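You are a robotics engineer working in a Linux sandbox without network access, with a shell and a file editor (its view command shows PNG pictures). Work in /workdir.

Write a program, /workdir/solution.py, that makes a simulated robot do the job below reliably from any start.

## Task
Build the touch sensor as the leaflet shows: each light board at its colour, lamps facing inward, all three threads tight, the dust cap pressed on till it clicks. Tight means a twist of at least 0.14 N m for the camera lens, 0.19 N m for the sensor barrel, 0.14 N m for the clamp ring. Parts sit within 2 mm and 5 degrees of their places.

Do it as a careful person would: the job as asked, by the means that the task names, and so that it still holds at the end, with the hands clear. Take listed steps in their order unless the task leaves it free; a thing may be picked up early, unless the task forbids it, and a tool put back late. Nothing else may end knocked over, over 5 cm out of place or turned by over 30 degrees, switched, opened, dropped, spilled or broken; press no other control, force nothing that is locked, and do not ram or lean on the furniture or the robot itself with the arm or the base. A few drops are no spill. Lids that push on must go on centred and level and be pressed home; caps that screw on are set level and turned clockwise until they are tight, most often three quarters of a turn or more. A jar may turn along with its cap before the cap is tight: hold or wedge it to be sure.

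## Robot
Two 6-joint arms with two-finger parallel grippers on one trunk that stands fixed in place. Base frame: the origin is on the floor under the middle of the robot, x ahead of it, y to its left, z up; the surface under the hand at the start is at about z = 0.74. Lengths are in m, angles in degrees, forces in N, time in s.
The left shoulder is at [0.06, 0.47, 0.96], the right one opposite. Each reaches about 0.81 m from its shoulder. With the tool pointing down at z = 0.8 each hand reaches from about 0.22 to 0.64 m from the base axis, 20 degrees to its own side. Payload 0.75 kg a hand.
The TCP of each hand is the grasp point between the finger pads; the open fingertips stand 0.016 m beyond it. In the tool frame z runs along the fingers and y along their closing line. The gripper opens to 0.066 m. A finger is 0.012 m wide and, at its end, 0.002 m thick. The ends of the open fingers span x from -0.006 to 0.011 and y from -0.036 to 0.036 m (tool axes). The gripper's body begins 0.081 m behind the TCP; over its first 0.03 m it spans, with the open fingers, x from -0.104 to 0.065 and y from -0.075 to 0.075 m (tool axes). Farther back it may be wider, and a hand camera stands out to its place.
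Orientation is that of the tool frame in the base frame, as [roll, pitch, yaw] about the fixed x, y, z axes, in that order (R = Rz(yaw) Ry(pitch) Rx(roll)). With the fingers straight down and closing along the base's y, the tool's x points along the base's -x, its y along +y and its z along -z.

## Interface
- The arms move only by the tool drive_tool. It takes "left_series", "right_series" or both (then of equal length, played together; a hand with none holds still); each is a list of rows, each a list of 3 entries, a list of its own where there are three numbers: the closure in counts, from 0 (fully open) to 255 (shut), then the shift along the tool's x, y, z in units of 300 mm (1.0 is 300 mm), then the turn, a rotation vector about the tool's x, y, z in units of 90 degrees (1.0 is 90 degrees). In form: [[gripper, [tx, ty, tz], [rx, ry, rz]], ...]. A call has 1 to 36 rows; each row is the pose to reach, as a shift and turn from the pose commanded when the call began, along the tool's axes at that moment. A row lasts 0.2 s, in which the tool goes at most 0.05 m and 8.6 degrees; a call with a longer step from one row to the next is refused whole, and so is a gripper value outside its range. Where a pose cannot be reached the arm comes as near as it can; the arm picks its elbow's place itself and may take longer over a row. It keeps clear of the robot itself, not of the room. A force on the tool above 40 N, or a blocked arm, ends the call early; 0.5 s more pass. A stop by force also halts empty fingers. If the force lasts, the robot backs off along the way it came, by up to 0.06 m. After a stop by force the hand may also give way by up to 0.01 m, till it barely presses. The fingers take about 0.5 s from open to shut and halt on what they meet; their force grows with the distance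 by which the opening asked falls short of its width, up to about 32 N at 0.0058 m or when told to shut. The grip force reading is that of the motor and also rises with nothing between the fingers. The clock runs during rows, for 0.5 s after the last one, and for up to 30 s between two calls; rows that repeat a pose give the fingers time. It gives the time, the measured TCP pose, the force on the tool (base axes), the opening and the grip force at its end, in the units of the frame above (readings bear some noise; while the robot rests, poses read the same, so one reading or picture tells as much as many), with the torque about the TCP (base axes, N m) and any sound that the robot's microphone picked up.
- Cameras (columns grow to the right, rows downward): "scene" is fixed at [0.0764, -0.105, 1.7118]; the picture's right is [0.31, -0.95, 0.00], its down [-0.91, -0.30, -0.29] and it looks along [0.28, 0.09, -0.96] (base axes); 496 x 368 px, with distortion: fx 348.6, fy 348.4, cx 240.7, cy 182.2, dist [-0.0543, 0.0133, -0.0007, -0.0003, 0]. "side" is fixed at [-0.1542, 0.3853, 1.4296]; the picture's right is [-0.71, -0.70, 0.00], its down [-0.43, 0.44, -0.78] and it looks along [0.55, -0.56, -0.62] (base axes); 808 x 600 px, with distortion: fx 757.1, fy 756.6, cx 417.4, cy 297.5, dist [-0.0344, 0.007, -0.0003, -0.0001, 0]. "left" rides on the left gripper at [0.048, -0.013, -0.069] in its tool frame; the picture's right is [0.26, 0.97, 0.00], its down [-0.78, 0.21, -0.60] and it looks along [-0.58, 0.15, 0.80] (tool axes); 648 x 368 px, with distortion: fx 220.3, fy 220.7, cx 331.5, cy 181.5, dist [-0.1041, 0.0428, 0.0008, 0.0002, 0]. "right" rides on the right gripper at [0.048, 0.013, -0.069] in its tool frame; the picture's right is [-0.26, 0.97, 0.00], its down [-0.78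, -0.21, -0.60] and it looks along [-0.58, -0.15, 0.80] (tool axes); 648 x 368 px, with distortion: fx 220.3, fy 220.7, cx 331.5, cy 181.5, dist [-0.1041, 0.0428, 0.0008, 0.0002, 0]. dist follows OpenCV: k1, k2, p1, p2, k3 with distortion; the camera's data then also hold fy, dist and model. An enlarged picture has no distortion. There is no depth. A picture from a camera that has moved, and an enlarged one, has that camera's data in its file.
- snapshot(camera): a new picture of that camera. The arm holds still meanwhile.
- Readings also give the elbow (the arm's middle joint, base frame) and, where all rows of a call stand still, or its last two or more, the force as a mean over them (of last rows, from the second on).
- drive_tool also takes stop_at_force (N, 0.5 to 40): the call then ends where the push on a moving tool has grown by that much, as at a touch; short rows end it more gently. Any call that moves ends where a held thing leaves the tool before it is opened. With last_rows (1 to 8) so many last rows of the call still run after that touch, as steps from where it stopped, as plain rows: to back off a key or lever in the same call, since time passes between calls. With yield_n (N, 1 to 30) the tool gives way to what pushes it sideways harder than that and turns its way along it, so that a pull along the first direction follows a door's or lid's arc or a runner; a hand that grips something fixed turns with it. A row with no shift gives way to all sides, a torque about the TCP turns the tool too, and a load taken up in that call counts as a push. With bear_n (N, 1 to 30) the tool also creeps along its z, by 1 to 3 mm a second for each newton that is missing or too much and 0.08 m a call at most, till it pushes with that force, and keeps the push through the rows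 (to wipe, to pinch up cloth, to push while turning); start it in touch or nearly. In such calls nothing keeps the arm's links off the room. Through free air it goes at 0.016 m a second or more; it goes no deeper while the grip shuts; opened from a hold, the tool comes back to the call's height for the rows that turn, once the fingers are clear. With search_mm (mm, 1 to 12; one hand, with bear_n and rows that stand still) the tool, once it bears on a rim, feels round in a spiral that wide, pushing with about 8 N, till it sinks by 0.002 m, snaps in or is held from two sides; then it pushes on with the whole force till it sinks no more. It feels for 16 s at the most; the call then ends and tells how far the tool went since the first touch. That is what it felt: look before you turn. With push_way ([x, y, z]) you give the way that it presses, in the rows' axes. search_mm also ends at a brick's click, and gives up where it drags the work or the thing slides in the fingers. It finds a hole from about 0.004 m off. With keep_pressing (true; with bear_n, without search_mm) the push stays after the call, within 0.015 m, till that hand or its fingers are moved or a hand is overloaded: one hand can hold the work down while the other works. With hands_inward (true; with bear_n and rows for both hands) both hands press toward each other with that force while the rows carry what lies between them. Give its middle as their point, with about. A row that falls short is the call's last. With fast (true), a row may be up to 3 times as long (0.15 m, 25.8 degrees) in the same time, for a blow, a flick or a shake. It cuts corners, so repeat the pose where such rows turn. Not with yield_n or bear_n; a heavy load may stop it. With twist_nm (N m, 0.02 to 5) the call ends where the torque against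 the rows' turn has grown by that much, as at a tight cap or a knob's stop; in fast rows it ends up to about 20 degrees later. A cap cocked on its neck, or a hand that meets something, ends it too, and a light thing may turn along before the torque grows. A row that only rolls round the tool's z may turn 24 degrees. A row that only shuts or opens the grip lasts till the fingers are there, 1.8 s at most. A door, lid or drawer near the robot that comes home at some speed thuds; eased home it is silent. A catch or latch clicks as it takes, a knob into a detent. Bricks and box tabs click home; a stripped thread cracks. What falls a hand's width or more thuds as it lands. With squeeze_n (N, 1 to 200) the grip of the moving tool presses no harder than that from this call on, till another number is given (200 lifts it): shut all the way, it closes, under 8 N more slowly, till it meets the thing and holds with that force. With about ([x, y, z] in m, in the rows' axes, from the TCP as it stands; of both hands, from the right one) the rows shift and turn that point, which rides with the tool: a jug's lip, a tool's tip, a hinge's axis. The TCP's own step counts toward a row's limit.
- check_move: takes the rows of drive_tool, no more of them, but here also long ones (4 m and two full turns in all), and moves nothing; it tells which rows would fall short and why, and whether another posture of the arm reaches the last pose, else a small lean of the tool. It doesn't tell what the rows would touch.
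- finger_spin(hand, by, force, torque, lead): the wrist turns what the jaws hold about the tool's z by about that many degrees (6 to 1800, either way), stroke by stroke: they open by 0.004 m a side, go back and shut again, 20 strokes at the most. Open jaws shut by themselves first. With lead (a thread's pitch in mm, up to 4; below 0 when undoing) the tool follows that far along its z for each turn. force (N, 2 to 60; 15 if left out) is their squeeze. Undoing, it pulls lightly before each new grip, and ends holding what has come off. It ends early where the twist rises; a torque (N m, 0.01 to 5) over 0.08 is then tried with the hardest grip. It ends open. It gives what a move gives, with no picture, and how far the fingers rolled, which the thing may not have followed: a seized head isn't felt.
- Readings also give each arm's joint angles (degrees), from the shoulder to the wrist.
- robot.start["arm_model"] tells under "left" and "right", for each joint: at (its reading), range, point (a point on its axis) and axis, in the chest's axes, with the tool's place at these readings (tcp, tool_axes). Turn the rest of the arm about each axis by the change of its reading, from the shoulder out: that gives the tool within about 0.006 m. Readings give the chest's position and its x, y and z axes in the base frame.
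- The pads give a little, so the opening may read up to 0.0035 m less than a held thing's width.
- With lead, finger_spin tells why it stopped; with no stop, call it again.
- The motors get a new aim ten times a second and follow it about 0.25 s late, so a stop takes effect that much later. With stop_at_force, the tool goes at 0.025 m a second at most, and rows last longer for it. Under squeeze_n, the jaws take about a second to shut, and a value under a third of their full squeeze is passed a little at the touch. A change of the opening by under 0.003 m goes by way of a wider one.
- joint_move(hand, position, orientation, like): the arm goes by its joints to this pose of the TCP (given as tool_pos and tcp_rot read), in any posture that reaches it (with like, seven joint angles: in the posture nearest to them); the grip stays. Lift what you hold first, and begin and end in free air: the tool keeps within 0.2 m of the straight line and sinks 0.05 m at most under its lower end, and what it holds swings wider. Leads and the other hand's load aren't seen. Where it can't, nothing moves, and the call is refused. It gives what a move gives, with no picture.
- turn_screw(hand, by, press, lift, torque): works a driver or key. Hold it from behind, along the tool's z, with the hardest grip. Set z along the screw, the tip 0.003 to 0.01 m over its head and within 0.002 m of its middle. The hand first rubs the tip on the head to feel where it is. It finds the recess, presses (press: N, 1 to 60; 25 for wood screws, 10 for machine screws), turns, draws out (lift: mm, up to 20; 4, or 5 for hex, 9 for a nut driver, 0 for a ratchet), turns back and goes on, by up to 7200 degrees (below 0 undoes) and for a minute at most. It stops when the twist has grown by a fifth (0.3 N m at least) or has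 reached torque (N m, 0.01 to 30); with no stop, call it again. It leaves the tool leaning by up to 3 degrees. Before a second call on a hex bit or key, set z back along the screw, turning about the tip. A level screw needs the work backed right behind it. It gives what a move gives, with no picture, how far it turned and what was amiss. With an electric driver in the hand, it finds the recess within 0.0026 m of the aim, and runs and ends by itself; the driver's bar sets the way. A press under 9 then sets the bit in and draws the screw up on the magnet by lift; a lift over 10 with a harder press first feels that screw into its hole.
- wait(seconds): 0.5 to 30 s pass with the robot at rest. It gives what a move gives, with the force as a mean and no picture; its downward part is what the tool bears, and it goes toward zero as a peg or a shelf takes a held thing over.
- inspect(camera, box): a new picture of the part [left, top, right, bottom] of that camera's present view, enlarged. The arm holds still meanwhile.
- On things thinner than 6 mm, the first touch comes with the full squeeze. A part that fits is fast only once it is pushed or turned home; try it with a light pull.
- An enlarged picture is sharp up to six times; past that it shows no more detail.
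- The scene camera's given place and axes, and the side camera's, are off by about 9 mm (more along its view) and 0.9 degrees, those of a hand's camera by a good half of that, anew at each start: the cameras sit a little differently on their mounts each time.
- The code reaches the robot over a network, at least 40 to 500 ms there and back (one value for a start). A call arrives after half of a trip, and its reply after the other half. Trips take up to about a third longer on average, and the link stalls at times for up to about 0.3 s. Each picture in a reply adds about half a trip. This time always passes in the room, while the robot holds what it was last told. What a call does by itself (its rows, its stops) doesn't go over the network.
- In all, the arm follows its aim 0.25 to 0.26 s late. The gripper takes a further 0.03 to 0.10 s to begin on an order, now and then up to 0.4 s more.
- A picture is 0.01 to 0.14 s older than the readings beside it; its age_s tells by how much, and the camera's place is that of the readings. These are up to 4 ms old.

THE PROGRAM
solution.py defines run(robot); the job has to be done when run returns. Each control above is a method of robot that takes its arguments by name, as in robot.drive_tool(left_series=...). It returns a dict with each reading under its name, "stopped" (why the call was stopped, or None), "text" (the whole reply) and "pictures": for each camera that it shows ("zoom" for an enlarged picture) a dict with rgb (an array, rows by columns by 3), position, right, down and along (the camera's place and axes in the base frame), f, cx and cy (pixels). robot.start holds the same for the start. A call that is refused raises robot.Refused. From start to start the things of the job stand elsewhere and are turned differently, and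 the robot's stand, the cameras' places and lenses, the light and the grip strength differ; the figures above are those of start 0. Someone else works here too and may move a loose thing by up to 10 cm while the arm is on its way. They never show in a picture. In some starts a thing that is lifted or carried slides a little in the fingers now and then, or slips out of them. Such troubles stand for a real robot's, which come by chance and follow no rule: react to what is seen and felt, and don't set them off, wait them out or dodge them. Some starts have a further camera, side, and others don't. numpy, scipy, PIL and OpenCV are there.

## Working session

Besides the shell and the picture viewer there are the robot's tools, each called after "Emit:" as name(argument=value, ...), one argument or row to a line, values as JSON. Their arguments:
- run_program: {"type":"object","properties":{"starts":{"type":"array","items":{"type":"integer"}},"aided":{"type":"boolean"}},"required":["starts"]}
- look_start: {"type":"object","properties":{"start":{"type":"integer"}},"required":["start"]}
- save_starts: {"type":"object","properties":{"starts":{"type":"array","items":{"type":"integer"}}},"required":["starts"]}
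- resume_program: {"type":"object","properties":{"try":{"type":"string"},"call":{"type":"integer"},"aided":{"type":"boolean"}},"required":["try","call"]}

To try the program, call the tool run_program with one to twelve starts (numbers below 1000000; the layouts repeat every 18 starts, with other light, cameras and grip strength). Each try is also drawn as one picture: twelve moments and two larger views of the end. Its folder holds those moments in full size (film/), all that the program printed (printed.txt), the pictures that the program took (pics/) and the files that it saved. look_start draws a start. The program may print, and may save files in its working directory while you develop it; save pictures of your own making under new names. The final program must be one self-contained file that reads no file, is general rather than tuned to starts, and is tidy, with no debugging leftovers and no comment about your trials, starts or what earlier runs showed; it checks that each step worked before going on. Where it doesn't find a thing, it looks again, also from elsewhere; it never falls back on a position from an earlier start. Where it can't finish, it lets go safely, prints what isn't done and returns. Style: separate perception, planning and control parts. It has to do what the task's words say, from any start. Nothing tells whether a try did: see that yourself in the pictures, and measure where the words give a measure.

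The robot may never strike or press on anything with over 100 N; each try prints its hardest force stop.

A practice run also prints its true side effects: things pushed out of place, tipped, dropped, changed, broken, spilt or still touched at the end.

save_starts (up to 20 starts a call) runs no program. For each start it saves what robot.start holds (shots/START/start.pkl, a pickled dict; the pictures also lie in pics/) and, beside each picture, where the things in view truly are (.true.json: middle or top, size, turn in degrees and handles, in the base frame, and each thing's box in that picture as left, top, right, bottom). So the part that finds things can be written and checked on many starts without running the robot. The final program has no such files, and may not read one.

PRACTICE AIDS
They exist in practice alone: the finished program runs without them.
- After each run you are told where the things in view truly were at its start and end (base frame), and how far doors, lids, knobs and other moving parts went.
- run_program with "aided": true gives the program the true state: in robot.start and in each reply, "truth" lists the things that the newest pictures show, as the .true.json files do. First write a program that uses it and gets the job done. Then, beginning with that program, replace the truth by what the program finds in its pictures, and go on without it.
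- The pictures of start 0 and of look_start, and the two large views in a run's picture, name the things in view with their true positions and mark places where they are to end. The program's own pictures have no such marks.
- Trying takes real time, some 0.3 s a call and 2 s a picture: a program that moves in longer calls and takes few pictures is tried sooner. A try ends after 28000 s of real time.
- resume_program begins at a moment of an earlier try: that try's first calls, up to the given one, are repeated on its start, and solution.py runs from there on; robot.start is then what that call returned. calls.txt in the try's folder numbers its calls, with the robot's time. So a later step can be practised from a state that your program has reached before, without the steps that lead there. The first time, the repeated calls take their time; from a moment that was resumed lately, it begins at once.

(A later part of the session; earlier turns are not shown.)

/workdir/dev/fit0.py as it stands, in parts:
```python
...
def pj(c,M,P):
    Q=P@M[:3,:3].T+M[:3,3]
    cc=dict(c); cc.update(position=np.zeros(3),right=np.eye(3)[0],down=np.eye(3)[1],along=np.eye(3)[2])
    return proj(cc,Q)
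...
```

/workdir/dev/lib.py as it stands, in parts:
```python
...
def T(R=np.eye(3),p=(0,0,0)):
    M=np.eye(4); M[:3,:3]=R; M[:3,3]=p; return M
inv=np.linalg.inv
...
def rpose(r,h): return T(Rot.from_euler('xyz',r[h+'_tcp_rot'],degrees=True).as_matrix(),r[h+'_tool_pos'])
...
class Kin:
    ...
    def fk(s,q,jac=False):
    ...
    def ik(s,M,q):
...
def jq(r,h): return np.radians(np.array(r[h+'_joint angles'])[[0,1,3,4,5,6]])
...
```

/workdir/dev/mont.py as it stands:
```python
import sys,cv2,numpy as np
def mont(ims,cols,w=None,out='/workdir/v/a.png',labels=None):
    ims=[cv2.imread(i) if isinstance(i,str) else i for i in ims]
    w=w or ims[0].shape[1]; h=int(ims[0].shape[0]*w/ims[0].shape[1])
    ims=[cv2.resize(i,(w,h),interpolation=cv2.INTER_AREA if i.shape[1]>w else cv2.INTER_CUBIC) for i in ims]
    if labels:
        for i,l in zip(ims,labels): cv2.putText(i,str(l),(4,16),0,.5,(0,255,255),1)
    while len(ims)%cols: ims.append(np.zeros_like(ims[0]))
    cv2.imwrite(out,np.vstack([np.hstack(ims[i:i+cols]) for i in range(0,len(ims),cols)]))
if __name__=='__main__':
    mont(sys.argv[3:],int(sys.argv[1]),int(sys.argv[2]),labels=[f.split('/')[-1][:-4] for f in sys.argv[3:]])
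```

```bash
mkdir -p /workdir/src; cd /workdir; cat > src/a_geometry.py <<'E'
# ======================================================================
# Geometry
# ======================================================================
MM = 0.001
DEG = np.pi / 180
UP = np.array([0.0, 0.0, 1.0])


def rotation(vector):
    """Rotation matrix of a rotation vector."""
    return cv2.Rodrigues(np.asarray(vector, float))[0]


def rotation_vector(matrix):
    return Rotation.from_matrix(matrix).as_rotvec()


def frame(position=(0, 0, 0), axes=None):
    """A 4 x 4 pose."""
    pose = np.eye(4)
    pose[:3, 3] = position
    if axes is not None:
        pose[:3, :3] = axes
    return pose


def yawed(angle, position=(0, 0, 0)):
    return frame(position, rotation(UP * angle))


def inverse(pose):
    axes = pose[:3, :3].T
    return frame(-axes @ pose[:3, 3], axes)


def apply(pose, points):
    return np.asarray(points) @ pose[:3, :3].T + pose[:3, 3]


def shifted(pose, shift):
    """The pose moved along the outer frame's axes."""
    return frame(pose[:3, 3] + shift, pose[:3, :3])


def nudged(pose, step):
    """The pose after a shift and a turn about its origin, both in the outer frame's axes."""
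    return frame(pose[:3, 3] + step[:3], rotation(step[3:]) @ pose[:3, :3])


def difference(pose, origin):
    """The step that nudges origin into pose."""
    return np.r_[pose[:3, 3] - origin[:3, 3], rotation_vector(pose[:3, :3] @ origin[:3, :3].T)]


def norm(vector):
    return float(np.linalg.norm(vector))


def unit(vector):
    return np.asarray(vector, float) / max(norm(vector), 1e-12)


def wrapped(angle, period=2 * np.pi):
    return (angle + period / 2) % period - period / 2


def heading(vector):
    return float(np.arctan2(vector[1], vector[0]))


def level(angle):
    return np.array([np.cos(angle), np.sin(angle), 0.0])


def tilt_of(pose):
    return float(np.arccos(np.clip(pose[2, 2], -1, 1)))


def turn_between(a, b):
    """The shortest rotation vector that takes direction a to direction b."""
    axis = np.cross(a, b)
    return unit(axis) * np.arctan2(norm(axis), np.dot(a, b))


def leaning(azimuth, lean):
    """Tool axes with a level closing line and the fingers leaning out toward the azimuth."""
    out = level(azimuth)
    z = out * np.sin(lean) - UP * np.cos(lean)
    x = -out * np.cos(lean) - UP * np.sin(lean)
    return np.c_[x, np.cross(z, x), z]


def spread(shift, turn, axes=np.eye(3)):
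    """Covariance of a pose from its standard deviations along and about the given axes."""
    both = np.kron(np.eye(2), axes)
    return both @ np.diag(np.r_[np.ones(3) * shift, np.ones(3) * turn] ** 2) @ both.T
E
cat > src/b_shapes.py <<'E'
# ======================================================================
# Perception: shapes (all sizes in mm; a shape's origin is the middle of its foot)
# ======================================================================
def line(a, b, count):
    """Edge samples (point, direction) along a segment."""
    a, b = np.array(a, float), np.array(b, float)
    along = (np.arange(count)[:, None] + 1) / (count + 1)
    return np.c_[(a + (b - a) * along) * MM, np.tile(unit(b - a), (count, 1))]


def circle(radius, z, count, centre=(0, 0)):
    a = np.arange(count) * 2 * np.pi / count
    points = np.c_[centre[0] + radius * np.cos(a), centre[1] + radius * np.sin(a), z + 0 * a]
    return np.c_[points * MM, -np.sin(a), np.cos(a), 0 * a]


def outline(corners, counts):
    ends = zip(corners, corners[1:] + corners[:1])
    return np.vstack([line(a, b, counts[i % len(counts)]) for i, (a, b) in enumerate(ends)])


def rectangle(x, deep, wide, z, counts, yaw=0.0):
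    """A level rectangle with its middle x out from the axis, toward the yaw."""
    corners = [(x + i * deep / 2, j * wide / 2, z) for i, j in ((-1, -1), (1, -1), (1, 1), (-1, 1))]
    edges, turn = outline(corners, counts), rotation(UP * yaw).T
    return np.c_[edges[:, :3] @ turn, edges[:, 3:] @ turn]


def wall(radius, low, high, count):
    """Profile samples (radius, z, outward normal) of a cylinder, for its outline."""
    return np.array([(radius * MM, z * MM, 1, 0) for z in np.linspace(low, high, count)])


def prism(radius, low, high, centre=(0, 0), sides=24):
    """A convex solid as rows (normal, distance) of its faces."""
    a = np.arange(sides) * 2 * np.pi / sides
    normals = np.r_[np.c_[np.cos(a), np.sin(a), 0 * a], [UP, -UP]]
    reach = radius * np.cos(np.pi / sides) + normals[:sides, :2] @ np.array(centre)
    return np.c_[normals, np.r_[reach, high, -low] * MM]


def block(low, high):
    return np.c_[np.r_[np.eye(3), -np.eye(3)], np.r_[high, -np.array(low)] * MM]


def hull(points):
    faces = ConvexHull(points).equations * [1, 1, 1, -1]
    return np.unique(faces.round(7), axis=0)


def placed(solids, pose):
    """The solids, given in the pose's frame, in the outer frame."""
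    moved = []
    for faces in solids:
        normals = faces[:, :3] @ pose[:3, :3].T
        moved.append(np.c_[normals, faces[:, 3] + normals @ pose[:3, 3]])
    return moved


def hidden(points, solids, margin=-0.2 * MM):
    """Which points (camera frame) lie behind or in one of the solids, grown by the margin."""
    covered = np.zeros(len(points), bool)
    for faces in solids:
        rate = points @ faces[:, :3].T
        room = faces[:, 3] + margin
        with np.errstate(divide="ignore", invalid="ignore"):
            crossing = room / rate
        enters = np.where(rate < 0, crossing, 0).max(axis=1)
        leaves = np.where(rate > 0, crossing, 1).min(axis=1)
        covered |= np.maximum(enters, 0) < np.minimum(leaves, 1)
    return covered


class Shape:
    """What a rigid thing shows: edges, outlines of round walls, solids and spots of colour."""

    def __init__(self, edges, solids, profile=(), spots=None):
        self.edges = np.vstack(edges)
        self.solids = solids
        self.profile = np.vstack(profile) if len(profile) else np.zeros((0, 4))
        self.spots = spots or {}

    def seen_edges(self, pose, blockers=()):
        """Edge samples that the camera can see, in the shape's frame; pose is in the camera's."""
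        eye = inverse(pose)[:3, 3]
        r, z, out, up = self.profile.T
        cosine = (out * r + up * (z - eye[2])) / np.maximum(out * norm(eye[:2]), 1e-9)
        samples = [self.edges]
        for side in (-1, 1):
            a = heading(eye) + side * np.arccos(np.clip(cosine, -1, 1))
            points = np.c_[r * np.cos(a), r * np.sin(a), z]
            normals = np.c_[out * np.cos(a), out * np.sin(a), up]
            along = np.cross(normals, points - eye)
            along /= np.linalg.norm(along, axis=1, keepdims=True) + 1e-12
            samples.append(np.c_[points, along][np.abs(cosine) < 1])
        samples = np.vstack(samples)
        points = apply(pose, samples[:, :3])
        covered = hidden(points, placed(self.solids, pose)) | hidden(points, blockers, 0.4 * MM)
        return samples[~covered & (points[:, 2] > 0.015)]
E
cat > src/c_vision.py <<'E'
# ======================================================================
# Perception: fitting shapes to pictures
# ======================================================================
class View:
    """A picture without distortion."""

    def __init__(self, picture):
        self.rgb = cv2.GaussianBlur(picture["rgb"].astype(np.float32), (0, 0), 0.7)
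        self.focal = picture["f"]
        self.centre = np.array([picture["cx"], picture["cy"]])
        self.size = np.array(self.rgb.shape[1::-1])
        self.pose = camera_pose(picture)
        detail = self.rgb - cv2.GaussianBlur(self.rgb, (0, 0), 2.0)
        self.grain = max(0.5, 1.5 * float(np.median(np.linalg.norm(detail, axis=2))))

    def pixels(self, points):
        return self.centre + self.focal * points[..., :2] / np.maximum(points[..., 2:], 1e-3)

    def holds(self, pixels, margin=2):
        return ((pixels > margin) & (pixels < self.size - 1 - margin)).all(axis=-1)

    def normals(self, points, directions):
        """Unit normals, in the picture, of edges through the points."""
        along = self.pixels(points + directions * 1e-5) - self.pixels(points)
        along /= np.linalg.norm(along, axis=-1, keepdims=True) + 1e-12
        return np.stack([along[..., 1], -along[..., 0]], axis=-1)

    def edge_field(self, blur):
        """Per pixel, the edge's doubled angle as a vector, of length near 1 on a clear edge."""
        smooth = cv2.GaussianBlur(self.rgb, (0, 0), 0.5 + blur / 2)
        dx, dy = (cv2.Sobel(smooth, cv2.CV_32F, *order, scale=1 / 8) for order in ((1, 0), (0, 1)))
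        xx, yy, xy = (dx * dx).sum(axis=2), (dy * dy).sum(axis=2), (dx * dy).sum(axis=2)
        floor = (1.5 + self.grain) ** 2 / (1 + blur / 2) ** 2
        return np.dstack([xx - yy, 2 * xy]) / (xx + yy + floor)[..., None]

    def edge_candidates(self, pixels, normals, reach, keep=4):
        """Offsets along the normals and strengths (0 to 1) of the clearest edges within reach."""
        offsets = np.arange(-reach - 1.5, reach + 1.51, 0.5)
        along = normals[:, ::-1] * [1, -1]
        across = pixels[:, None] + offsets[None, :, None] * normals[:, None]
        profile = sum(sample(self.rgb, across + k * along[:, None], cv2.INTER_CUBIC)
                      for k in (-2, 0, 2)) / 3
        slope = np.linalg.norm(profile[:, 2:] - profile[:, :-2], axis=2)
        before, here, after = slope[:, :-2], slope[:, 1:-1], slope[:, 2:]
        clear = np.where((here >= before) & (here > after), np.maximum(here - 1.2 * self.grain, 0), 0)
        where = offsets[2:-2] + 0.25 * (before - after) / np.minimum(before - 2 * here + after, -1e-6)
        best = np.argsort(-clear, axis=1)[:, :keep]
        clear = np.take_along_axis(clear, best, axis=1)
        where = np.where(clear > 0, np.take_along_axis(where, best, axis=1), 0)
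        share = np.sqrt(clear / (clear[:, :1] + 1e-6))
        return where, share * clear / (clear + 1.5 + self.grain)


def camera_pose(picture):
    axes = np.c_[picture["right"], picture["down"], picture["along"]]
    return frame(picture["position"], Rotation.from_matrix(axes).as_matrix())


def sample(image, pixels, how=cv2.INTER_LINEAR):
    """The image's values at a two-dimensional array of pixels."""
    return cv2.remap(image, np.ascontiguousarray(pixels, np.float32), None, how)


@dataclass
class Fit:
    """A shape's pose in a camera's frame; support is the share of its edges that were found."""
    pose: np.ndarray
    covariance: np.ndarray
    support: float
    count: int


def refine(view, shape, guess, covariance, blockers=(), reaches=(6, 3, 2), start=None):
    """Pull the shape's edges onto those of the picture, held back by the guess's covariance."""
    pose = guess if start is None else start
    belief = information = np.linalg.inv(covariance)
    for reach in reaches:
        edges = shape.seen_edges(pose, blockers)
        points = apply(pose, edges[:, :3])
        inside = view.holds(view.pixels(points), reach + 3)
        if inside.sum() < 12:
            return Fit(guess, covariance, 0.0, 0)
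        points, edges = points[inside], edges[inside]
        normals = view.normals(points, edges[:, 3:] @ pose[:3, :3].T)
        where, strength = view.edge_candidates(view.pixels(points), normals, reach)
        push = np.c_[normals, -(normals * points[:, :2]).sum(axis=1) / points[:, 2]]
        push *= view.focal / points[:, 2:]
        jacobian = np.c_[push, np.cross(points - pose[:3, 3], push)]
        strayed, step = difference(pose, guess), np.zeros(6)
        for width in np.geomspace(reach * 0.6, max(0.6, reach * 0.25), 6):
            miss = where - (jacobian @ step)[:, None]
            weight = strength * np.exp(-0.5 * (miss / width) ** 2)
            total = weight.sum(axis=1)
            target = (weight * where).sum(axis=1) / (total + 1e-9)
            trust = total / (total + 0.2) / max(1.0, width) ** 2
            information = belief + jacobian.T @ (jacobian * trust[:, None])
            step = np.linalg.solve(information, jacobian.T @ (trust * target) - belief @ strayed)
        pose = nudged(pose, step)
    found = (np.minimum(2 * strength, 1) * np.exp(-0.5 * (miss / 0.7) ** 2)).max(axis=1)
    return Fit(pose, np.linalg.inv(information), float(found.mean()), len(found))


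def best_shifts(view, shape, pose, shifts, field, blockers=()):
    """How well the shape's edges agree with the picture's for each shift of the pose."""
    edges = shape.seen_edges(pose, blockers)
    edges = edges[::max(1, len(edges) // 120)]
    if len(edges) < 8:
        return np.zeros(len(shifts))
    points = apply(pose, edges[:, :3])
    nx, ny = view.normals(points, edges[:, 3:] @ pose[:3, :3].T).T
    doubled = np.c_[nx * nx - ny * ny, 2 * nx * ny]
    scores = [(sample(field, view.pixels(points[None] + some[:, None])) * doubled).sum(axis=2).mean(axis=1)
              for some in np.array_split(shifts, 1 + len(shifts) // 4000)]
    return np.concatenate(scores)


def search(view, shape, guess, covariance, blockers=(), turns=(np.zeros(3),), tries=4):
    """Fits of the shape, best first, from a search over the shifts that the covariance allows."""
    ray = unit(guess[:3, 3])
    pixel = guess[2, 3] / view.focal
    sideways = unit(np.cross(ray, [0, 1, 0]))
    axes = np.c_[sideways, np.cross(ray, sideways), ray]
    local = axes.T @ covariance[:3, :3] @ axes
    extent = 2.5 * np.sqrt(np.diag(local)[:2])
    stride = max(1.5 * pixel, extent.max() / 30)
    grid = np.stack(np.meshgrid(*(np.arange(-int(e / stride), int(e / stride) + 1) * stride
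                                  for e in extent)), axis=-1).reshape(-1, 2)
    flat = np.linalg.inv(local[:2, :2])
    grid = grid[((grid @ flat) * grid).sum(axis=1) < 2.6 ** 2]
    slope = flat @ local[:2, 2]
    depth = np.sqrt(max(local[2, 2] - slope @ local[:2, 2], 0))
    levels = min(3, int(2 * depth / (0.03 * guess[2, 3])))
    shifts = np.vstack([np.c_[grid, grid @ slope + d]
                        for d in np.arange(-levels, levels + 1) * 2 * depth / max(levels, 1)]) @ axes.T
    field = view.edge_field(stride / pixel)
    starts = []
    for turn in turns:
        pose = nudged(guess, np.r_[0, 0, 0, turn])
        scores = best_shifts(view, shape, pose, shifts, field, blockers)
        for _ in range(tries):
            best = int(scores.argmax())
            starts.append((scores[best], shifted(pose, shifts[best])))
            scores[np.linalg.norm(shifts - shifts[best], axis=1) < 4 * stride] = -2
    starts.sort(key=lambda start: -start[0])
    reach = int(np.clip(2 * stride / pixel, 5, 10))
    fits = [refine(view, shape, guess, covariance, blockers, (reach, reach, 4, 3, 2), pose)
            for _, pose in starts[:tries]]
    return sorted(fits, key=lambda fit: -fit.support * min(1.0, fit.count / 40))
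E
cat > src/head.py <<'E'
from dataclasses import dataclass

import cv2
import numpy as np
from scipy.spatial import ConvexHull
from scipy.spatial.transform import Rotation
E
cat > dev/load.py <<'E'
import glob,pickle,sys
def load(G,*names):
    for n in ('head',)+names:
        f=glob.glob(f'/workdir/src/{n}*.py')[0]; exec(compile(open(f).read(),f,'exec'),G)
E
cat > /tmp/a.py <<'E'
import sys; sys.path.insert(0,'/workdir/dev')
from load import *; load(globals(),'a_','b_','c_')
import time
from mont import mont
np.set_printoptions(precision=2,suppress=True,linewidth=200)
s=40/40.5
E=[rectangle(0,95.5,102.8,6,(16,16)),circle(24.35,24.2,48),rectangle(0,19.2,19.2,24.2,(7,7)),circle(28.1,14.4,30),rectangle(-41,9,62,6.5,(3,12))]
S=[prism(24.35,0,24.2),prism(28.1,0,14.4)]
for a in np.radians([0,120,240]): E+=[rectangle(34.55,9.15,16.2,6.5,(6,9),a),rectangle(17.5,3.9,17.1,24.2,(2,7),a),rectangle(21.3,3.75,12.2,24.35,(2,5),a)]
for i in(1,-1):
    for j in(1,-1): E.append(circle(3.87,9.4,10,(40*i,44*j))); S.append(prism(3.87,0,9.4,(40*i,44*j),8))
BASE=Shape(E,S)
def draw(v,shape,pose,k=1):
    im=np.clip(v.rgb[:,:,::-1],0,255).astype(np.uint8).copy()
    for u in v.pixels(apply(pose,shape.seen_edges(pose)[:,:3])):
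        if np.abs(u).max()<5000: cv2.circle(im,tuple(int(x) for x in u*16),12,(0,255,255),-1,cv2.LINE_AA,4)
    return im
out={}
for st in(12,13,15):
    L=pickle.load(open(f'runs/006_start{st}/log.pkl','rb')); B=frame([.449,0,.74]); ims=[]
    for e in L:
        if e.get('tag')!='base': continue
        v=View(e['pics']['zoom']); t=time.time()
        g=inverse(v.pose)@B
        f=search(v,BASE,g,spread(.010,3*DEG))[0]
        f=refine(v,BASE,f.pose,spread(.01,3*DEG),reaches=(3,2))
        d=difference(v.pose@f.pose,B)
        print(st,e['c'],'%.2f'%f.support,f.count,d[:3]*1e3,d[3:]/DEG,'%.2fs'%(time.time()-t)) if f.support<.6 else 0
        out.setdefault((st,e['c']),[]).append((e['last'],v.pose,f.pose,f.support,f.covariance,e['cmd'][e['c']]))
        ims.append(draw(v,BASE,f.pose))
print({k:np.round([x[3] for x in v],2) for k,v in out.items()})
pickle.dump(out,open('/tmp/cal.pkl','wb'))
mont(ims[::5][:9],3,432)
E
time python3 /tmp/a.py
```

```text
{(12, 'left'): array([0.85, 0.86, 0.86, 0.85, 0.89, 0.87, 0.85, 0.86, 0.87, 0.89, 0.83, 0.85, 0.83, 0.83, 0.86, 0.82, 0.87, 0.87, 0.89, 0.81, 0.87, 0.86, 0.87, 0.79]), (12, 'right'): array([0.84, 0.84, 0.89, 0.88, 0.9 , 0.85, 0.83, 0.88, 0.89, 0.87, 0.91, 0.82, 0.85, 0.84, 0.9 , 0.84, 0.82, 0.87, 0.88, 0.84, 0.85, 0.87, 0.88, 0.87]), (13, 'left'): array([0.86, 0.85, 0.85, 0.88, 0.88, 0.91, 0.87, 0.92, 0.91, 0.9 , 0.82, 0.88, 0.87, 0.87, 0.87, 0.8 , 0.92, 0.85, 0.8 , 0.86, 0.88, 0.89, 0.91, 0.77]), (13, 'right'): array([0.86, 0.86, 0.91, 0.89, 0.92, 0.87, 0.85, 0.86, 0.9 , 0.89, 0.93, 0.85, 0.88, 0.89, 0.9 , 0.87, 0.84, 0.89, 0.89, 0.86, 0.88, 0.91, 0.89, 0.89]), (15, 'left'): array([0.9 , 0.9 , 0.89, 0.89, 0.93, 0.92, 0.88, 0.91, 0.92, 0.91, 0.9 , 0.9 , 0.89, 0.89, 0.88, 0.89, 0.92, 0.9 , 0.92, 0.84, 0.89, 0.9 , 0.92, 0.88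]), (15, 'right'): array([0.82, 0.84, 0.89, 0.88, 0.9 , 0.82, 0.84, 0.81, 0.9 , 0.89, 0.92, 0.85, 0.87, 0.85, 0.9 , 0.85, 0.82, 0.87, 0.91, 0.83, 0.87, 0.89, 0.88, 0.89])}
real	0m32.209s
user	0m31.997s
sys	0m1.071s
```

View /workdir/v/a.png

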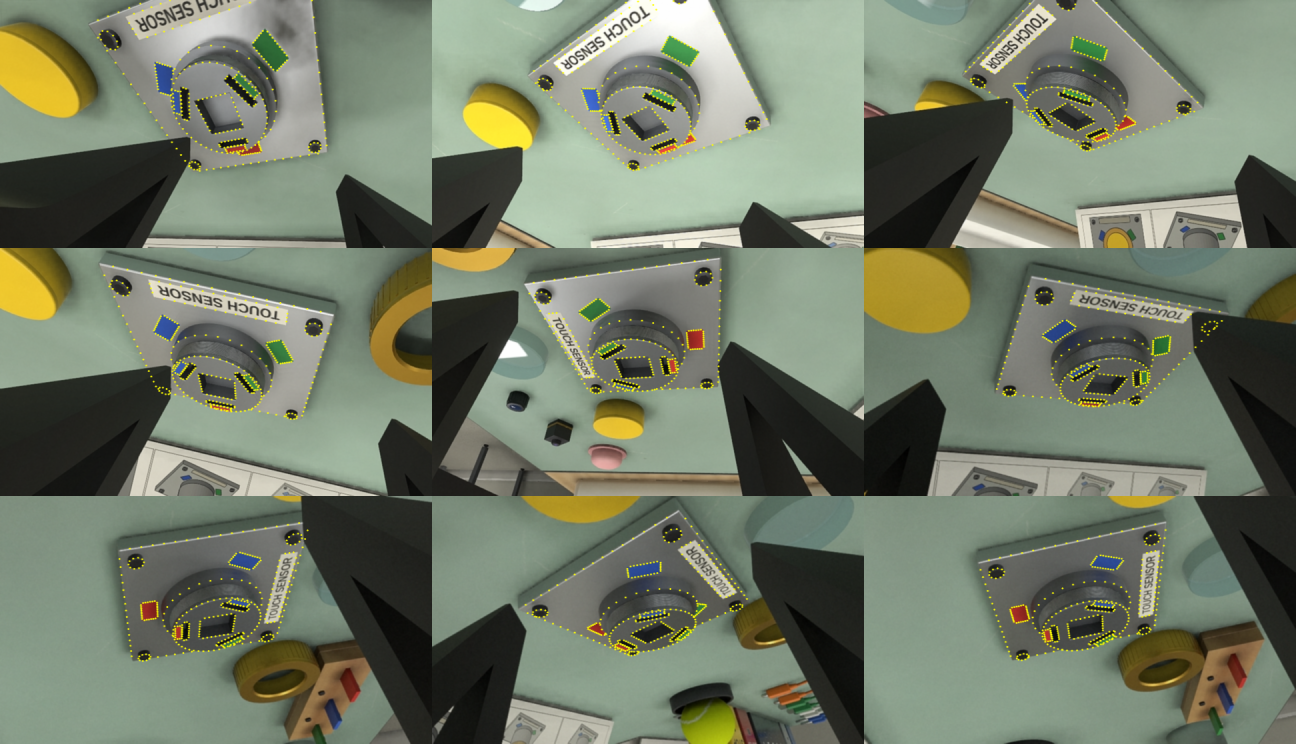

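```bash
cd /workdir; cat > /tmp/b.py <<'E'
import sys; sys.path.insert(0,'/workdir/dev')
from load import *; load(globals(),'a_')
import lib
from scipy.optimize import least_squares
np.set_printoptions(precision=2,suppress=True,linewidth=200)
out=pickle.load(open('/tmp/cal.pkl','rb'))
for (st,h),D in out.items():
    s0=pickle.load(open(f'shots/{st}/start.pkl','rb')); K=lib.Kin(s0,h)
    X=np.mean([inverse(lib.rpose(d[0],h))@d[1] for d in D],0); X[:3,:3]=Rotation.from_matrix(X[:3,:3]).as_matrix()
    Q=np.array([K.ik(d[1]@inverse(X),lib.jq(d[0],h)) for d in D]); QC=np.array([K.ik(d[5],q) for d,q in zip(D,Q)])
    S=np.sign(np.diff(Q,axis=0,prepend=Q[:1]))
    print('==',st,h)
    for name in('off','off+tool','off+back','off+gain','all'):
        def res(x):
            B=frame([.449+x[0],x[1],.74]); r=[]
            for d,q,s in zip(D,Q,S):
                qq=q+x[8:14]
                if name in('off+back','all'): qq=qq+x[14:20]*s
                if name in('off+gain','all'): qq=qq+x[20:26]*(q-Q.mean(0))
                C=K.fk(qq)@X@frame(x[2:5],rotation(x[5:8]))
                B2=B@frame(axes=rotation(x[26:29])) if name in('off+tool','all') else B
                r.append(difference(C@d[2],B2)/[.0003,.0003,.0003,.002,.002,.002])
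            return np.r_[np.ravel(r),x[2:5]/.005,x[5:8]/.01,x[8:]/.05,x[:2]/.003]
        s=least_squares(res,np.zeros(29)); r=s.fun[:6*len(D)].reshape(-1,6)*[.3,.3,.3,.002/DEG,.002/DEG,.002/DEG]; x=s.x
        print(name,'res',r.std(0),'B',x[:2]*1e3,'cam',x[2:5]*1e3,x[5:8]/DEG,'off',x[8:14]/DEG,*(['back',x[14:20]/DEG] if name in('off+back','all') else []),*(['gain',x[20:26]*100] if name in('off+gain','all') else []),*([x[26:]/DEG] if name in('off+tool','all') else []))
E
python3 /tmp/b.py
```

```text
== 12 left
off res [0.2  0.18 0.19 0.06 0.06 0.04] B [ 6.75 -0.31] cam [-2.85  1.57 -9.17] [0.24 0.17 0.15] off [-0.46  0.11 -0.37  1.3  -1.22  0.36]
off+tool res [0.18 0.16 0.15 0.06 0.07 0.05] B [ 2.69 -3.17] cam [-2.94  2.4  -9.76] [0.29 0.19 0.17] off [ 0.    0.22 -0.44  1.3  -1.16  0.33] [ 0.14  0.1  -0.49]
off+back res [0.2  0.17 0.19 0.06 0.05 0.04] B [ 6.7  -0.44] cam [-2.9   1.6  -9.16] [0.23 0.17 0.15] off [-0.45  0.12 -0.39  1.3  -1.21  0.37] back [-0.   -0.01 -0.01 -0.02 -0.01 -0.02]
off+gain res [0.17 0.15 0.14 0.07 0.05 0.04] B [ 6.91 -0.87] cam [-2.96  1.89 -9.5 ] [0.21 0.18 0.16] off [-0.45  0.25 -0.54  1.32 -1.21  0.36] gain [-0.2  -0.33 -0.13 -0.15 -0.12 -0.08]
all res [0.16 0.14 0.14 0.06 0.05 0.04] B [ 2.77 -3.27] cam [-2.95  2.48 -9.96] [0.27 0.18 0.16] off [-0.01  0.28 -0.5   1.31 -1.14  0.33] back [-0.    0.   -0.01 -0.02  0.   -0.01] gain [-0.17 -0.23 -0.09 -0.11 -0.05 -0.11] [ 0.13  0.11 -0.48]
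== 12 right
off res [0.13 0.17 0.23 0.07 0.07 0.04] B [-2.7  -2.39] cam [-1.92 -1.1   3.06] [0.3  0.23 0.15] off [ 0.56 -0.05  0.35 -1.92  0.49 -0.92]
off+tool res [0.12 0.17 0.22 0.07 0.07 0.04] B [-2.24 -2.77] cam [-1.99 -1.05  3.04] [0.31 0.26 0.18] off [ 0.49 -0.04  0.34 -1.89  0.49 -0.92] [ 0.04  0.07 -0.07]
off+back res [0.13 0.16 0.2  0.07 0.06 0.04] B [-2.82 -2.22] cam [-1.89 -0.99  2.95] [0.3  0.22 0.15] off [ 0.58 -0.02  0.33 -1.92  0.48 -0.91] back [-0.   -0.01 -0.01  0.01  0.01  0.01]
off+gain res [0.15 0.17 0.2  0.07 0.06 0.04] B [-2.61 -1.96] cam [-1.92 -0.9   2.62] [0.29 0.22 0.15] off [ 0.59  0.1   0.17 -1.93  0.52 -0.89] gain [-0.28 -0.05  0.13 -0.1   0.22 -0.06]
all res [0.13 0.17 0.18 0.07 0.06 0.03] B [-1.77 -2.21] cam [-1.99 -1.27  2.84] [0.26 0.26 0.18] off [ 0.5   0.06  0.18 -1.89  0.46 -0.88] back [-0.   -0.01 -0.02  0.01 -0.02 -0.  ] gain [-0.3  -0.07  0.12 -0.12  0.21 -0.03] [ 0.13 -0.01 -0.1 ]
== 13 left
off res [0.14 0.12 0.22 0.07 0.06 0.04] B [-5.68 -1.81] cam [-0.89  0.84  5.65] [0.12 0.32 0.19] off [-0.44 -0.12  0.3   1.25  1.16  1.2 ]
off+tool res [0.14 0.13 0.13 0.05 0.06 0.04] B [-1.68  1.78] cam [-0.85  1.43  5.22] [0.18 0.25 0.14] off [-0.99 -0.04  0.25  1.34  1.2   1.22] [-0.05  0.21  0.58]
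off+back res [0.13 0.13 0.21 0.07 0.06 0.04] B [-5.65 -2.03] cam [-0.93  0.9   5.63] [0.11 0.32 0.19] off [-0.43 -0.09  0.25  1.25  1.17  1.21] back [-0.   -0.01  0.   -0.   -0.   -0.01]
off+gain res [0.11 0.12 0.19 0.07 0.06 0.04] B [-5.31 -2.6 ] cam [-1.    1.14  5.45] [0.12 0.33 0.2 ] off [-0.42  0.04  0.07  1.25  1.19  1.21] gain [-0.11 -0.17 -0.01  0.01 -0.09 -0.07]
all res [0.12 0.12 0.11 0.05 0.05 0.03] B [-1.27  1.28] cam [-0.91  1.43  5.23] [0.16 0.25 0.14] off [-0.99  0.05  0.1   1.34  1.24  1.23] back [-0.   -0.01 -0.   -0.02  0.01 -0.01] gain [-0.1  -0.11 -0.04 -0.01 -0.14 -0.09] [-0.07  0.21  0.6 ]
== 13 right
off res [0.16 0.17 0.24 0.06 0.09 0.06] B [-7.32 -2.03] cam [-5.35 -0.53 -2.77] [0.17 0.57 0.54] off [ 0.07  0.08 -0.28 -0.21  2.25  0.66]
off+tool res [0.14 0.14 0.18 0.06 0.07 0.05] B [-4.28 -5.05] cam [-5.03  0.01 -3.22] [0.18 0.47 0.46] off [-0.29  0.14 -0.3  -0.29  2.3   0.71] [-0.23 -0.09 -0.4 ]
off+back res [0.16 0.17 0.22 0.06 0.09 0.06] B [-7.4  -1.86] cam [-5.32 -0.39 -2.87] [0.16 0.57 0.54] off [ 0.09  0.11 -0.3  -0.21  2.24  0.68] back [-0.   -0.01 -0.01 -0.    0.    0.02]
off+gain res [0.15 0.16 0.21 0.06 0.08 0.04] B [-7.4  -1.67] cam [-5.33 -0.35 -3.12] [0.13 0.57 0.54] off [ 0.11  0.18 -0.4  -0.22  2.27  0.7 ] gain [-0.24 -0.15  0.02 -0.24  0.05 -0.02]
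all res [0.14 0.13 0.15 0.05 0.06 0.04] B [-3.74 -4.4 ] cam [-5.03 -0.5  -3.15] [0.1  0.46 0.46] off [-0.28  0.2  -0.44 -0.3   2.26  0.75] back [-0.   -0.01 -0.01  0.01 -0.01  0.  ] gain [-0.31 -0.09  0.12 -0.25  0.17 -0.02] [-0.11 -0.2  -0.45]
== 15 left
off res [0.15 0.16 0.16 0.06 0.06 0.02] B [5.41 0.57] cam [ 2.99 -4.7   4.5 ] [-0.3   0.36  0.17] off [-0.81  0.17 -0.41  2.   -1.16  1.11]
off+tool res [0.15 0.15 0.13 0.05 0.06 0.03] B [ 1.74 -2.1 ] cam [ 3.04 -4.08  4.05] [-0.24  0.32  0.14] off [-0.41  0.25 -0.45  2.06 -1.11  1.1 ] [ 0.01  0.16 -0.41]
off+back res [0.16 0.15 0.16 0.06 0.06 0.02] B [5.34 0.64] cam [ 2.99 -4.72  4.51] [-0.31  0.36  0.17] off [-0.81  0.15 -0.38  2.   -1.16  1.11] back [-0.   -0.   -0.   -0.02 -0.   -0.01]
off+gain res [0.13 0.14 0.16 0.06 0.06 0.02] B [ 5.88 -0.03] cam [ 2.97 -4.19  3.82] [-0.26  0.38  0.18] off [-0.81  0.4  -0.66  2.01 -1.18  1.11] gain [-0.34 -0.15  0.02  0.15  0.04 -0.03]
all res [0.12 0.11 0.13 0.05 0.05 0.02] B [ 1.92 -2.32] cam [ 3.08 -3.62  3.33] [-0.2   0.33  0.14] off [-0.41  0.43 -0.64  2.06 -1.11  1.09] back [-0.   -0.   -0.01 -0.03  0.01 -0.02] gain [-0.34 -0.08  0.04  0.16  0.04 -0.06] [ 0.03  0.19 -0.42]
== 15 right
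off res [0.14 0.17 0.28 0.07 0.07 0.06] B [-5.36  1.79] cam [ 1.37 -4.31  6.27] [0.11 0.23 0.29] off [-0.12  0.19 -0.44  0.48  2.05  2.77]
off+tool res [0.13 0.15 0.21 0.06 0.07 0.05] B [-1.63 -1.8 ] cam [ 1.68 -3.78  5.82] [0.12 0.12 0.21] off [-0.57  0.25 -0.46  0.4   2.11  2.82] [-0.22 -0.08 -0.5 ]
off+back res [0.13 0.18 0.26 0.06 0.08 0.05] B [-5.27  1.99] cam [ 1.39 -4.09  6.15] [0.1  0.23 0.29] off [-0.11  0.25 -0.49  0.47  2.06  2.78] back [-0.   -0.01 -0.01 -0.   -0.01  0.01]
off+gain res [0.14 0.17 0.25 0.07 0.07 0.04] B [-5.32  2.15] cam [ 1.38 -4.02  5.88] [0.09 0.23 0.29] off [-0.09  0.31 -0.56  0.47  2.06  2.8 ] gain [-0.2  -0.21 -0.   -0.15  0.04 -0.  ]
all res [0.13 0.16 0.18 0.06 0.06 0.03] B [-1.01 -1.04] cam [ 1.64 -4.21  5.91] [0.04 0.13 0.21] off [-0.55  0.32 -0.61  0.39  2.06  2.85] back [-0.   -0.01 -0.01  0.01 -0.02  0.  ] gain [-0.26 -0.11  0.12 -0.17  0.22 -0.  ] [-0.1  -0.2  -0.52]
```

```bash
cd /workdir; cat > /tmp/c.py <<'E'
import sys; sys.path.insert(0,'/workdir/dev')
import pickle,cv2,numpy as np
from mont import mont
L=pickle.load(open(f'runs/006_start12/log.pkl','rb')); ims=[];lab=[]
for e in L:
    if e.get('tag')=='fingers':
        print(e['c'],e['last'][e['c']+'_grip_width'],e['pics']['zoom']['f'],e['pics']['zoom']['cx'],e['pics']['zoom']['cy'],e['pics']['zoom']['rgb'].shape)
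        if e['c']=='right': ims.append((255*(e['pics']['zoom']['rgb'][:,:,::-1]/255)**.5).astype(np.uint8))
mont(ims[:4],2,648)
E
python3 /tmp/c.py
```

```text
left 0.0661 210.8 329.4 183.7 (372, 648, 3)
left 0.0441 210.8 329.4 183.7 (372, 648, 3)
left 0.022 210.8 329.4 183.7 (372, 648, 3)
left 0.0042 210.8 329.4 183.7 (372, 648, 3)
left 0.0661 210.8 329.4 183.7 (372, 648, 3)
right 0.0661 210.8 329.4 183.7 (372, 648, 3)
right 0.0441 210.8 329.4 183.7 (372, 648, 3)
right 0.022 210.8 329.4 183.7 (372, 648, 3)
right 0.0042 210.8 329.4 183.7 (372, 648, 3)
right 0.0661 210.8 329.4 183.7 (372, 648, 3)
```

View /workdir/v/a.png

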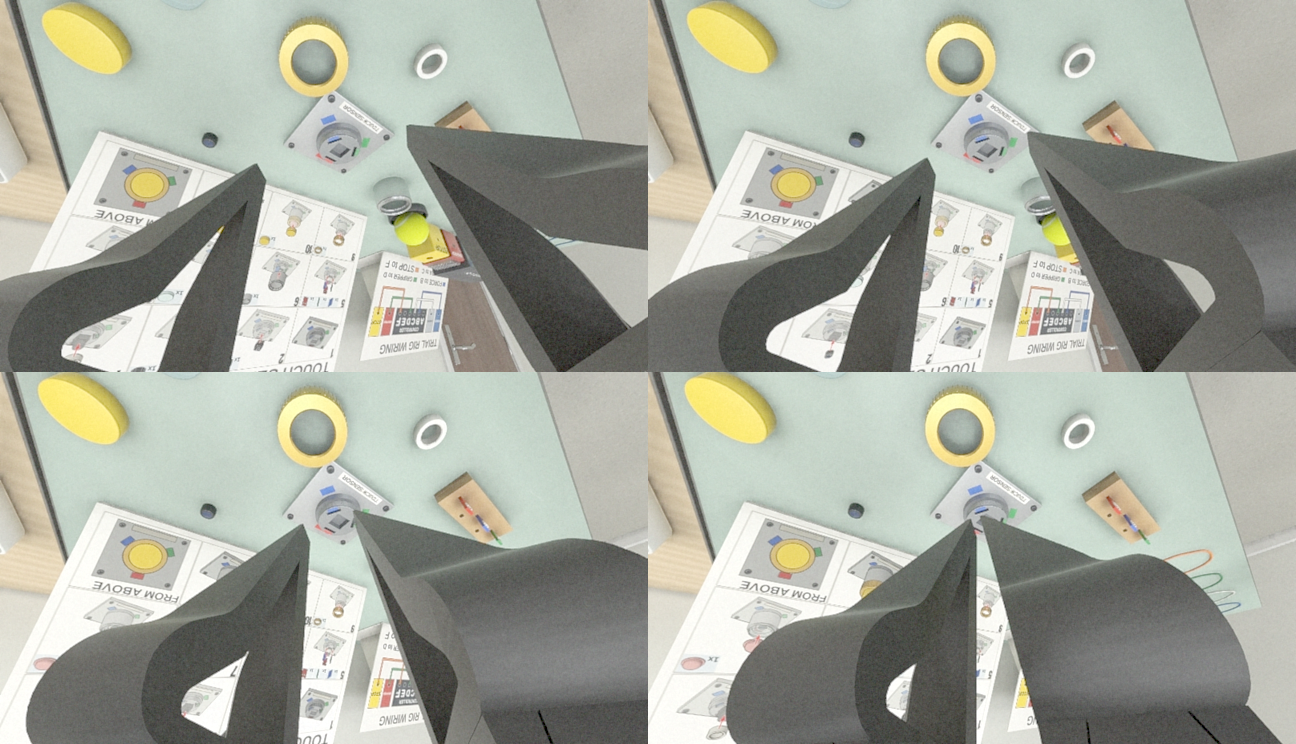

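```bash
cd /workdir; cat > dev/bundle.py <<'E'
"""Offline fit of shape dimensions: items = [(view, group, make(par)->Shape, blockers)], poses per group (camera<-thing)."""
from scipy.optimize import least_squares
def all_edges(shape,pose):
    eye=inverse(pose)[:3,3]; r,z,out,up=shape.profile.T
    c=(out*r+up*(z-eye[2]))/np.maximum(out*norm(eye[:2]),1e-9); S=[shape.edges]; ok=[np.ones(len(shape.edges),bool)]
    for side in(-1,1):
        a=heading(eye)+side*np.arccos(np.clip(c,-1,1)); P=np.c_[r*np.cos(a),r*np.sin(a),z]; N=np.c_[out*np.cos(a),out*np.sin(a),up]
        t=np.cross(N,P-eye); t/=np.linalg.norm(t,axis=1,keepdims=True)+1e-12; S.append(np.c_[P,t]); ok.append(np.abs(c)<1)
    return np.vstack(S),np.concatenate(ok)
def bundle(items,par,free,poses,reaches,priors=None,pw=.3,verbose=True):
    par=dict(par); poses=[p.copy() for p in poses]
    for R in reaches:
        obs=[]
        for v,g,make,bl in items:
            sh=make(par); M=poses[g]; E,ok=all_edges(sh,M); P=apply(M,E[:,:3])
            ok&=~hidden(P,placed(sh.solids,M))&~hidden(P,bl,.4*MM)&v.holds(v.pixels(P),R+3)&(P[:,2]>.015); i=np.nonzero(ok)[0]
            if len(i)<5: obs.append(None); continue
            n=v.normals(P[i],E[i,3:]@M[:3,:3].T); uv=v.pixels(P[i]); wh,stg=v.edge_candidates(uv,n,R)
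            b=(stg*np.exp(-.5*(wh/(R*.6))**2)).argmax(1); r=np.arange(len(i)); wh,stg=wh[r,b],stg[r,b]; k=stg>.15
            obs.append((i[k],uv[k]+n[k]*wh[k,None],n[k],stg[k]))
        nf=len(free); sc=np.array([MM]*3+[DEG]*3)
        def one(j,sh,M):
            i,uv,n,w=obs[j]; return w*((items[j][0].pixels(apply(M,all_edges(sh,M)[0][i,:3]))-uv)*n).sum(1)
        p0=np.array([par[k] for k in free])
        for it in range(4):
            H=np.zeros((nf+6*len(poses),)*2); b=np.zeros(len(H)); allr=[]; cache={}
            for j,(v,g,make,bl) in enumerate(items):
                if obs[j] is None: continue
                if make not in cache: cache[make]=(make(par),[make({**par,k:par[k]+1e-3}) for k in free])
                sh,shs=cache[make]; M=poses[g]; r=one(j,sh,M); allr.append(r)
                J=np.array([(one(j,s2,M)-r)/1e-3 for s2 in shs]+[(one(j,sh,nudged(M,e*sc*1e-3))-r)/1e-3 for e in np.eye(6)]).T
                w=1/(1+(r/max(.35,R/5))**2); idx=np.r_[np.arange(nf),nf+6*g+np.arange(6)].astype(int)
                H[np.ix_(idx,idx)]+=J.T@(J*w[:,None]); b[idx]-=J.T@(w*r)
            H[np.arange(nf),np.arange(nf)]+=pw**2; b[:nf]-=pw**2*(np.array([par[k] for k in free])-p0)
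            for g,M in enumerate(poses):
                s=slice(nf+6*g,nf+6*g+6); H[s,s]+=np.eye(6)*1e-3
                if priors: 
                    W=np.linalg.inv(priors[g][1]/np.outer(sc,sc)); H[s,s]+=W; b[s]-=W@(difference(M,priors[g][0])/sc)
            x=np.linalg.solve(H,b)
            for k,d in zip(free,x): par[k]+=d
            poses=[nudged(M,x[nf+6*g:][:6]*sc) for g,M in enumerate(poses)]
    if verbose: print('median res %.3f n %d'%(np.median(np.abs(np.concatenate(allr))),len(np.concatenate(allr))),{k:round(float(par[k]),2) for k in free})
    return par,poses
def draw(v,shape,pose,im=None,bl=(),col=(0,255,255),gamma=1):
    if im is None: im=(255*np.clip(v.rgb[:,:,::-1]/255,0,1)**gamma).astype(np.uint8).copy()
    for u in v.pixels(apply(pose,shape.seen_edges(pose,bl)[:,:3])):
        if np.abs(u).max()<5000: cv2.circle(im,tuple(int(x) for x in u*16),10,col,-1,cv2.LINE_AA,4)
    return im
E
cat > dev/load.py <<'E'
import glob,pickle,sys,time
from mont import mont
def load(G,*names):
    for n in ('head',)+names:
        f=(glob.glob(f'/workdir/src/{n}*.py')+glob.glob(f'/workdir/dev/{n}.py'))[0]; exec(compile(open(f).read(),f,'exec'),G)
    G['np'].set_printoptions(precision=2,suppress=True,linewidth=200)
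E
cat > /tmp/c.py <<'E'
import sys; sys.path.insert(0,'/workdir/dev')
from load import *; load(globals(),'a_','b_','c_','bundle')
import lib
from scipy.optimize import least_squares
out=pickle.load(open('/tmp/cal.pkl','rb'))
def fingers(w):
    def make(p):
        E=[];S=[]
        for s in(1,-1):
            def P(x,t,L): return (x,s*(w/2+p['gap']+t+p['tap']*L/40),-L)
            a=p['a']; L=40
            t0=[P(-a,0,0),P(a,0,0),P(a,p['t'],0),P(-a,p['t'],0)]
            t1=[P(-a-p['k'],0,L),P(a+p['k'],0,L),P(a+p['k2'],p['m'],L),P(-a-p['k2'],p['m'],L)]
            E+=[line(t0[0],t0[1],6),line(t0[1],t0[2],2),line(t0[0],t1[0],25),line(t0[2],t1[2],25)]
            S.append(hull(np.array(t0+t1)*MM))
        return Shape(E,S)
    return make
items=[];poses=[];Xs=[]
for (st,h),D in out.items():
    s0=pickle.load(open(f'shots/{st}/start.pkl','rb')); K=lib.Kin(s0,h)
    X=np.mean([inverse(lib.rpose(d[0],h))@d[1] for d in D],0); X[:3,:3]=Rotation.from_matrix(X[:3,:3]).as_matrix()
    Q=np.array([K.ik(d[1]@inverse(X),lib.jq(d[0],h)) for d in D])
    def res(x):
        B=frame([.449+x[0],x[1],.74])@frame(axes=rotation(x[14:17]))
        r=[difference(K.fk(q+x[8:14])@X@frame(x[2:5],rotation(x[5:8]))@d[2],B)/[.0003,.0003,.0003,.002,.002,.002] for d,q in zip(D,Q)]
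        return np.r_[np.ravel(r),x[2:5]/.005,x[5:8]/.005,x[8:]/.05,x[:2]/.003]
    x=least_squares(res,np.zeros(17)).x; Xt=X@frame(x[2:5],rotation(x[5:8])); Xs.append(Xt)
    L=pickle.load(open(f'runs/006_start{st}/log.pkl','rb'))
    for e in L:
        if e.get('tag')=='fingers' and e['c']==h: items.append((View(e['pics']['zoom']),len(poses),fingers(e['last'][h+'_grip_width']*1000),()))
    poses.append(inverse(Xt)@frame([.0025,0,.016]))
par=dict(a=5,t=2,k=13,k2=13,m=14,gap=0,tap=0)
mont([draw(v,m(par),poses[g],gamma=.5) for v,g,m,_ in items[5:9]],2,648,out='v/b.png')
par,poses=bundle(items,par,['a','k','k2','m'],poses,[16,12,8])
par,poses=bundle(items,par,list(par),poses,[6,4,3,2,2])
for X,M in zip(Xs,poses): d=difference(X@M,np.eye(4)); print(d[:3]*1e3,d[3:]/DEG)
mont([draw(v,m(par),poses[g],gamma=.5) for v,g,m,_ in items[5:9]],2,648)
E
time python3 /tmp/c.py
```

```text
median res 0.285 n 3189 {'a': 4.99, 'k': 2.96, 'k2': 11.86, 'm': 18.17}
median res 0.074 n 2476 {'a': 4.95, 't': 1.79, 'k': 14.61, 'k2': 7.68, 'm': 15.56, 'gap': -0.07, 'tap': 4.03}
[ 3.    0.55 16.53] [ 0.23 -0.2  -0.17]
[ 3.35 -1.55 16.27] [-0.12 -0.27 -0.55]
[ 3.   -0.78 16.48] [ 0.21 -0.22 -0.47]
[ 4.92 -0.48 15.71] [-0.02 -0.16  0.38]
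[ 4.1   0.61 16.29] [ 0.23 -0.15  0.1 ]
[ 2.72  0.31 16.19] [-0.16 -0.16 -0.36]
real	0m8.055s
user	0m7.728s
sys	0m0.328s
```

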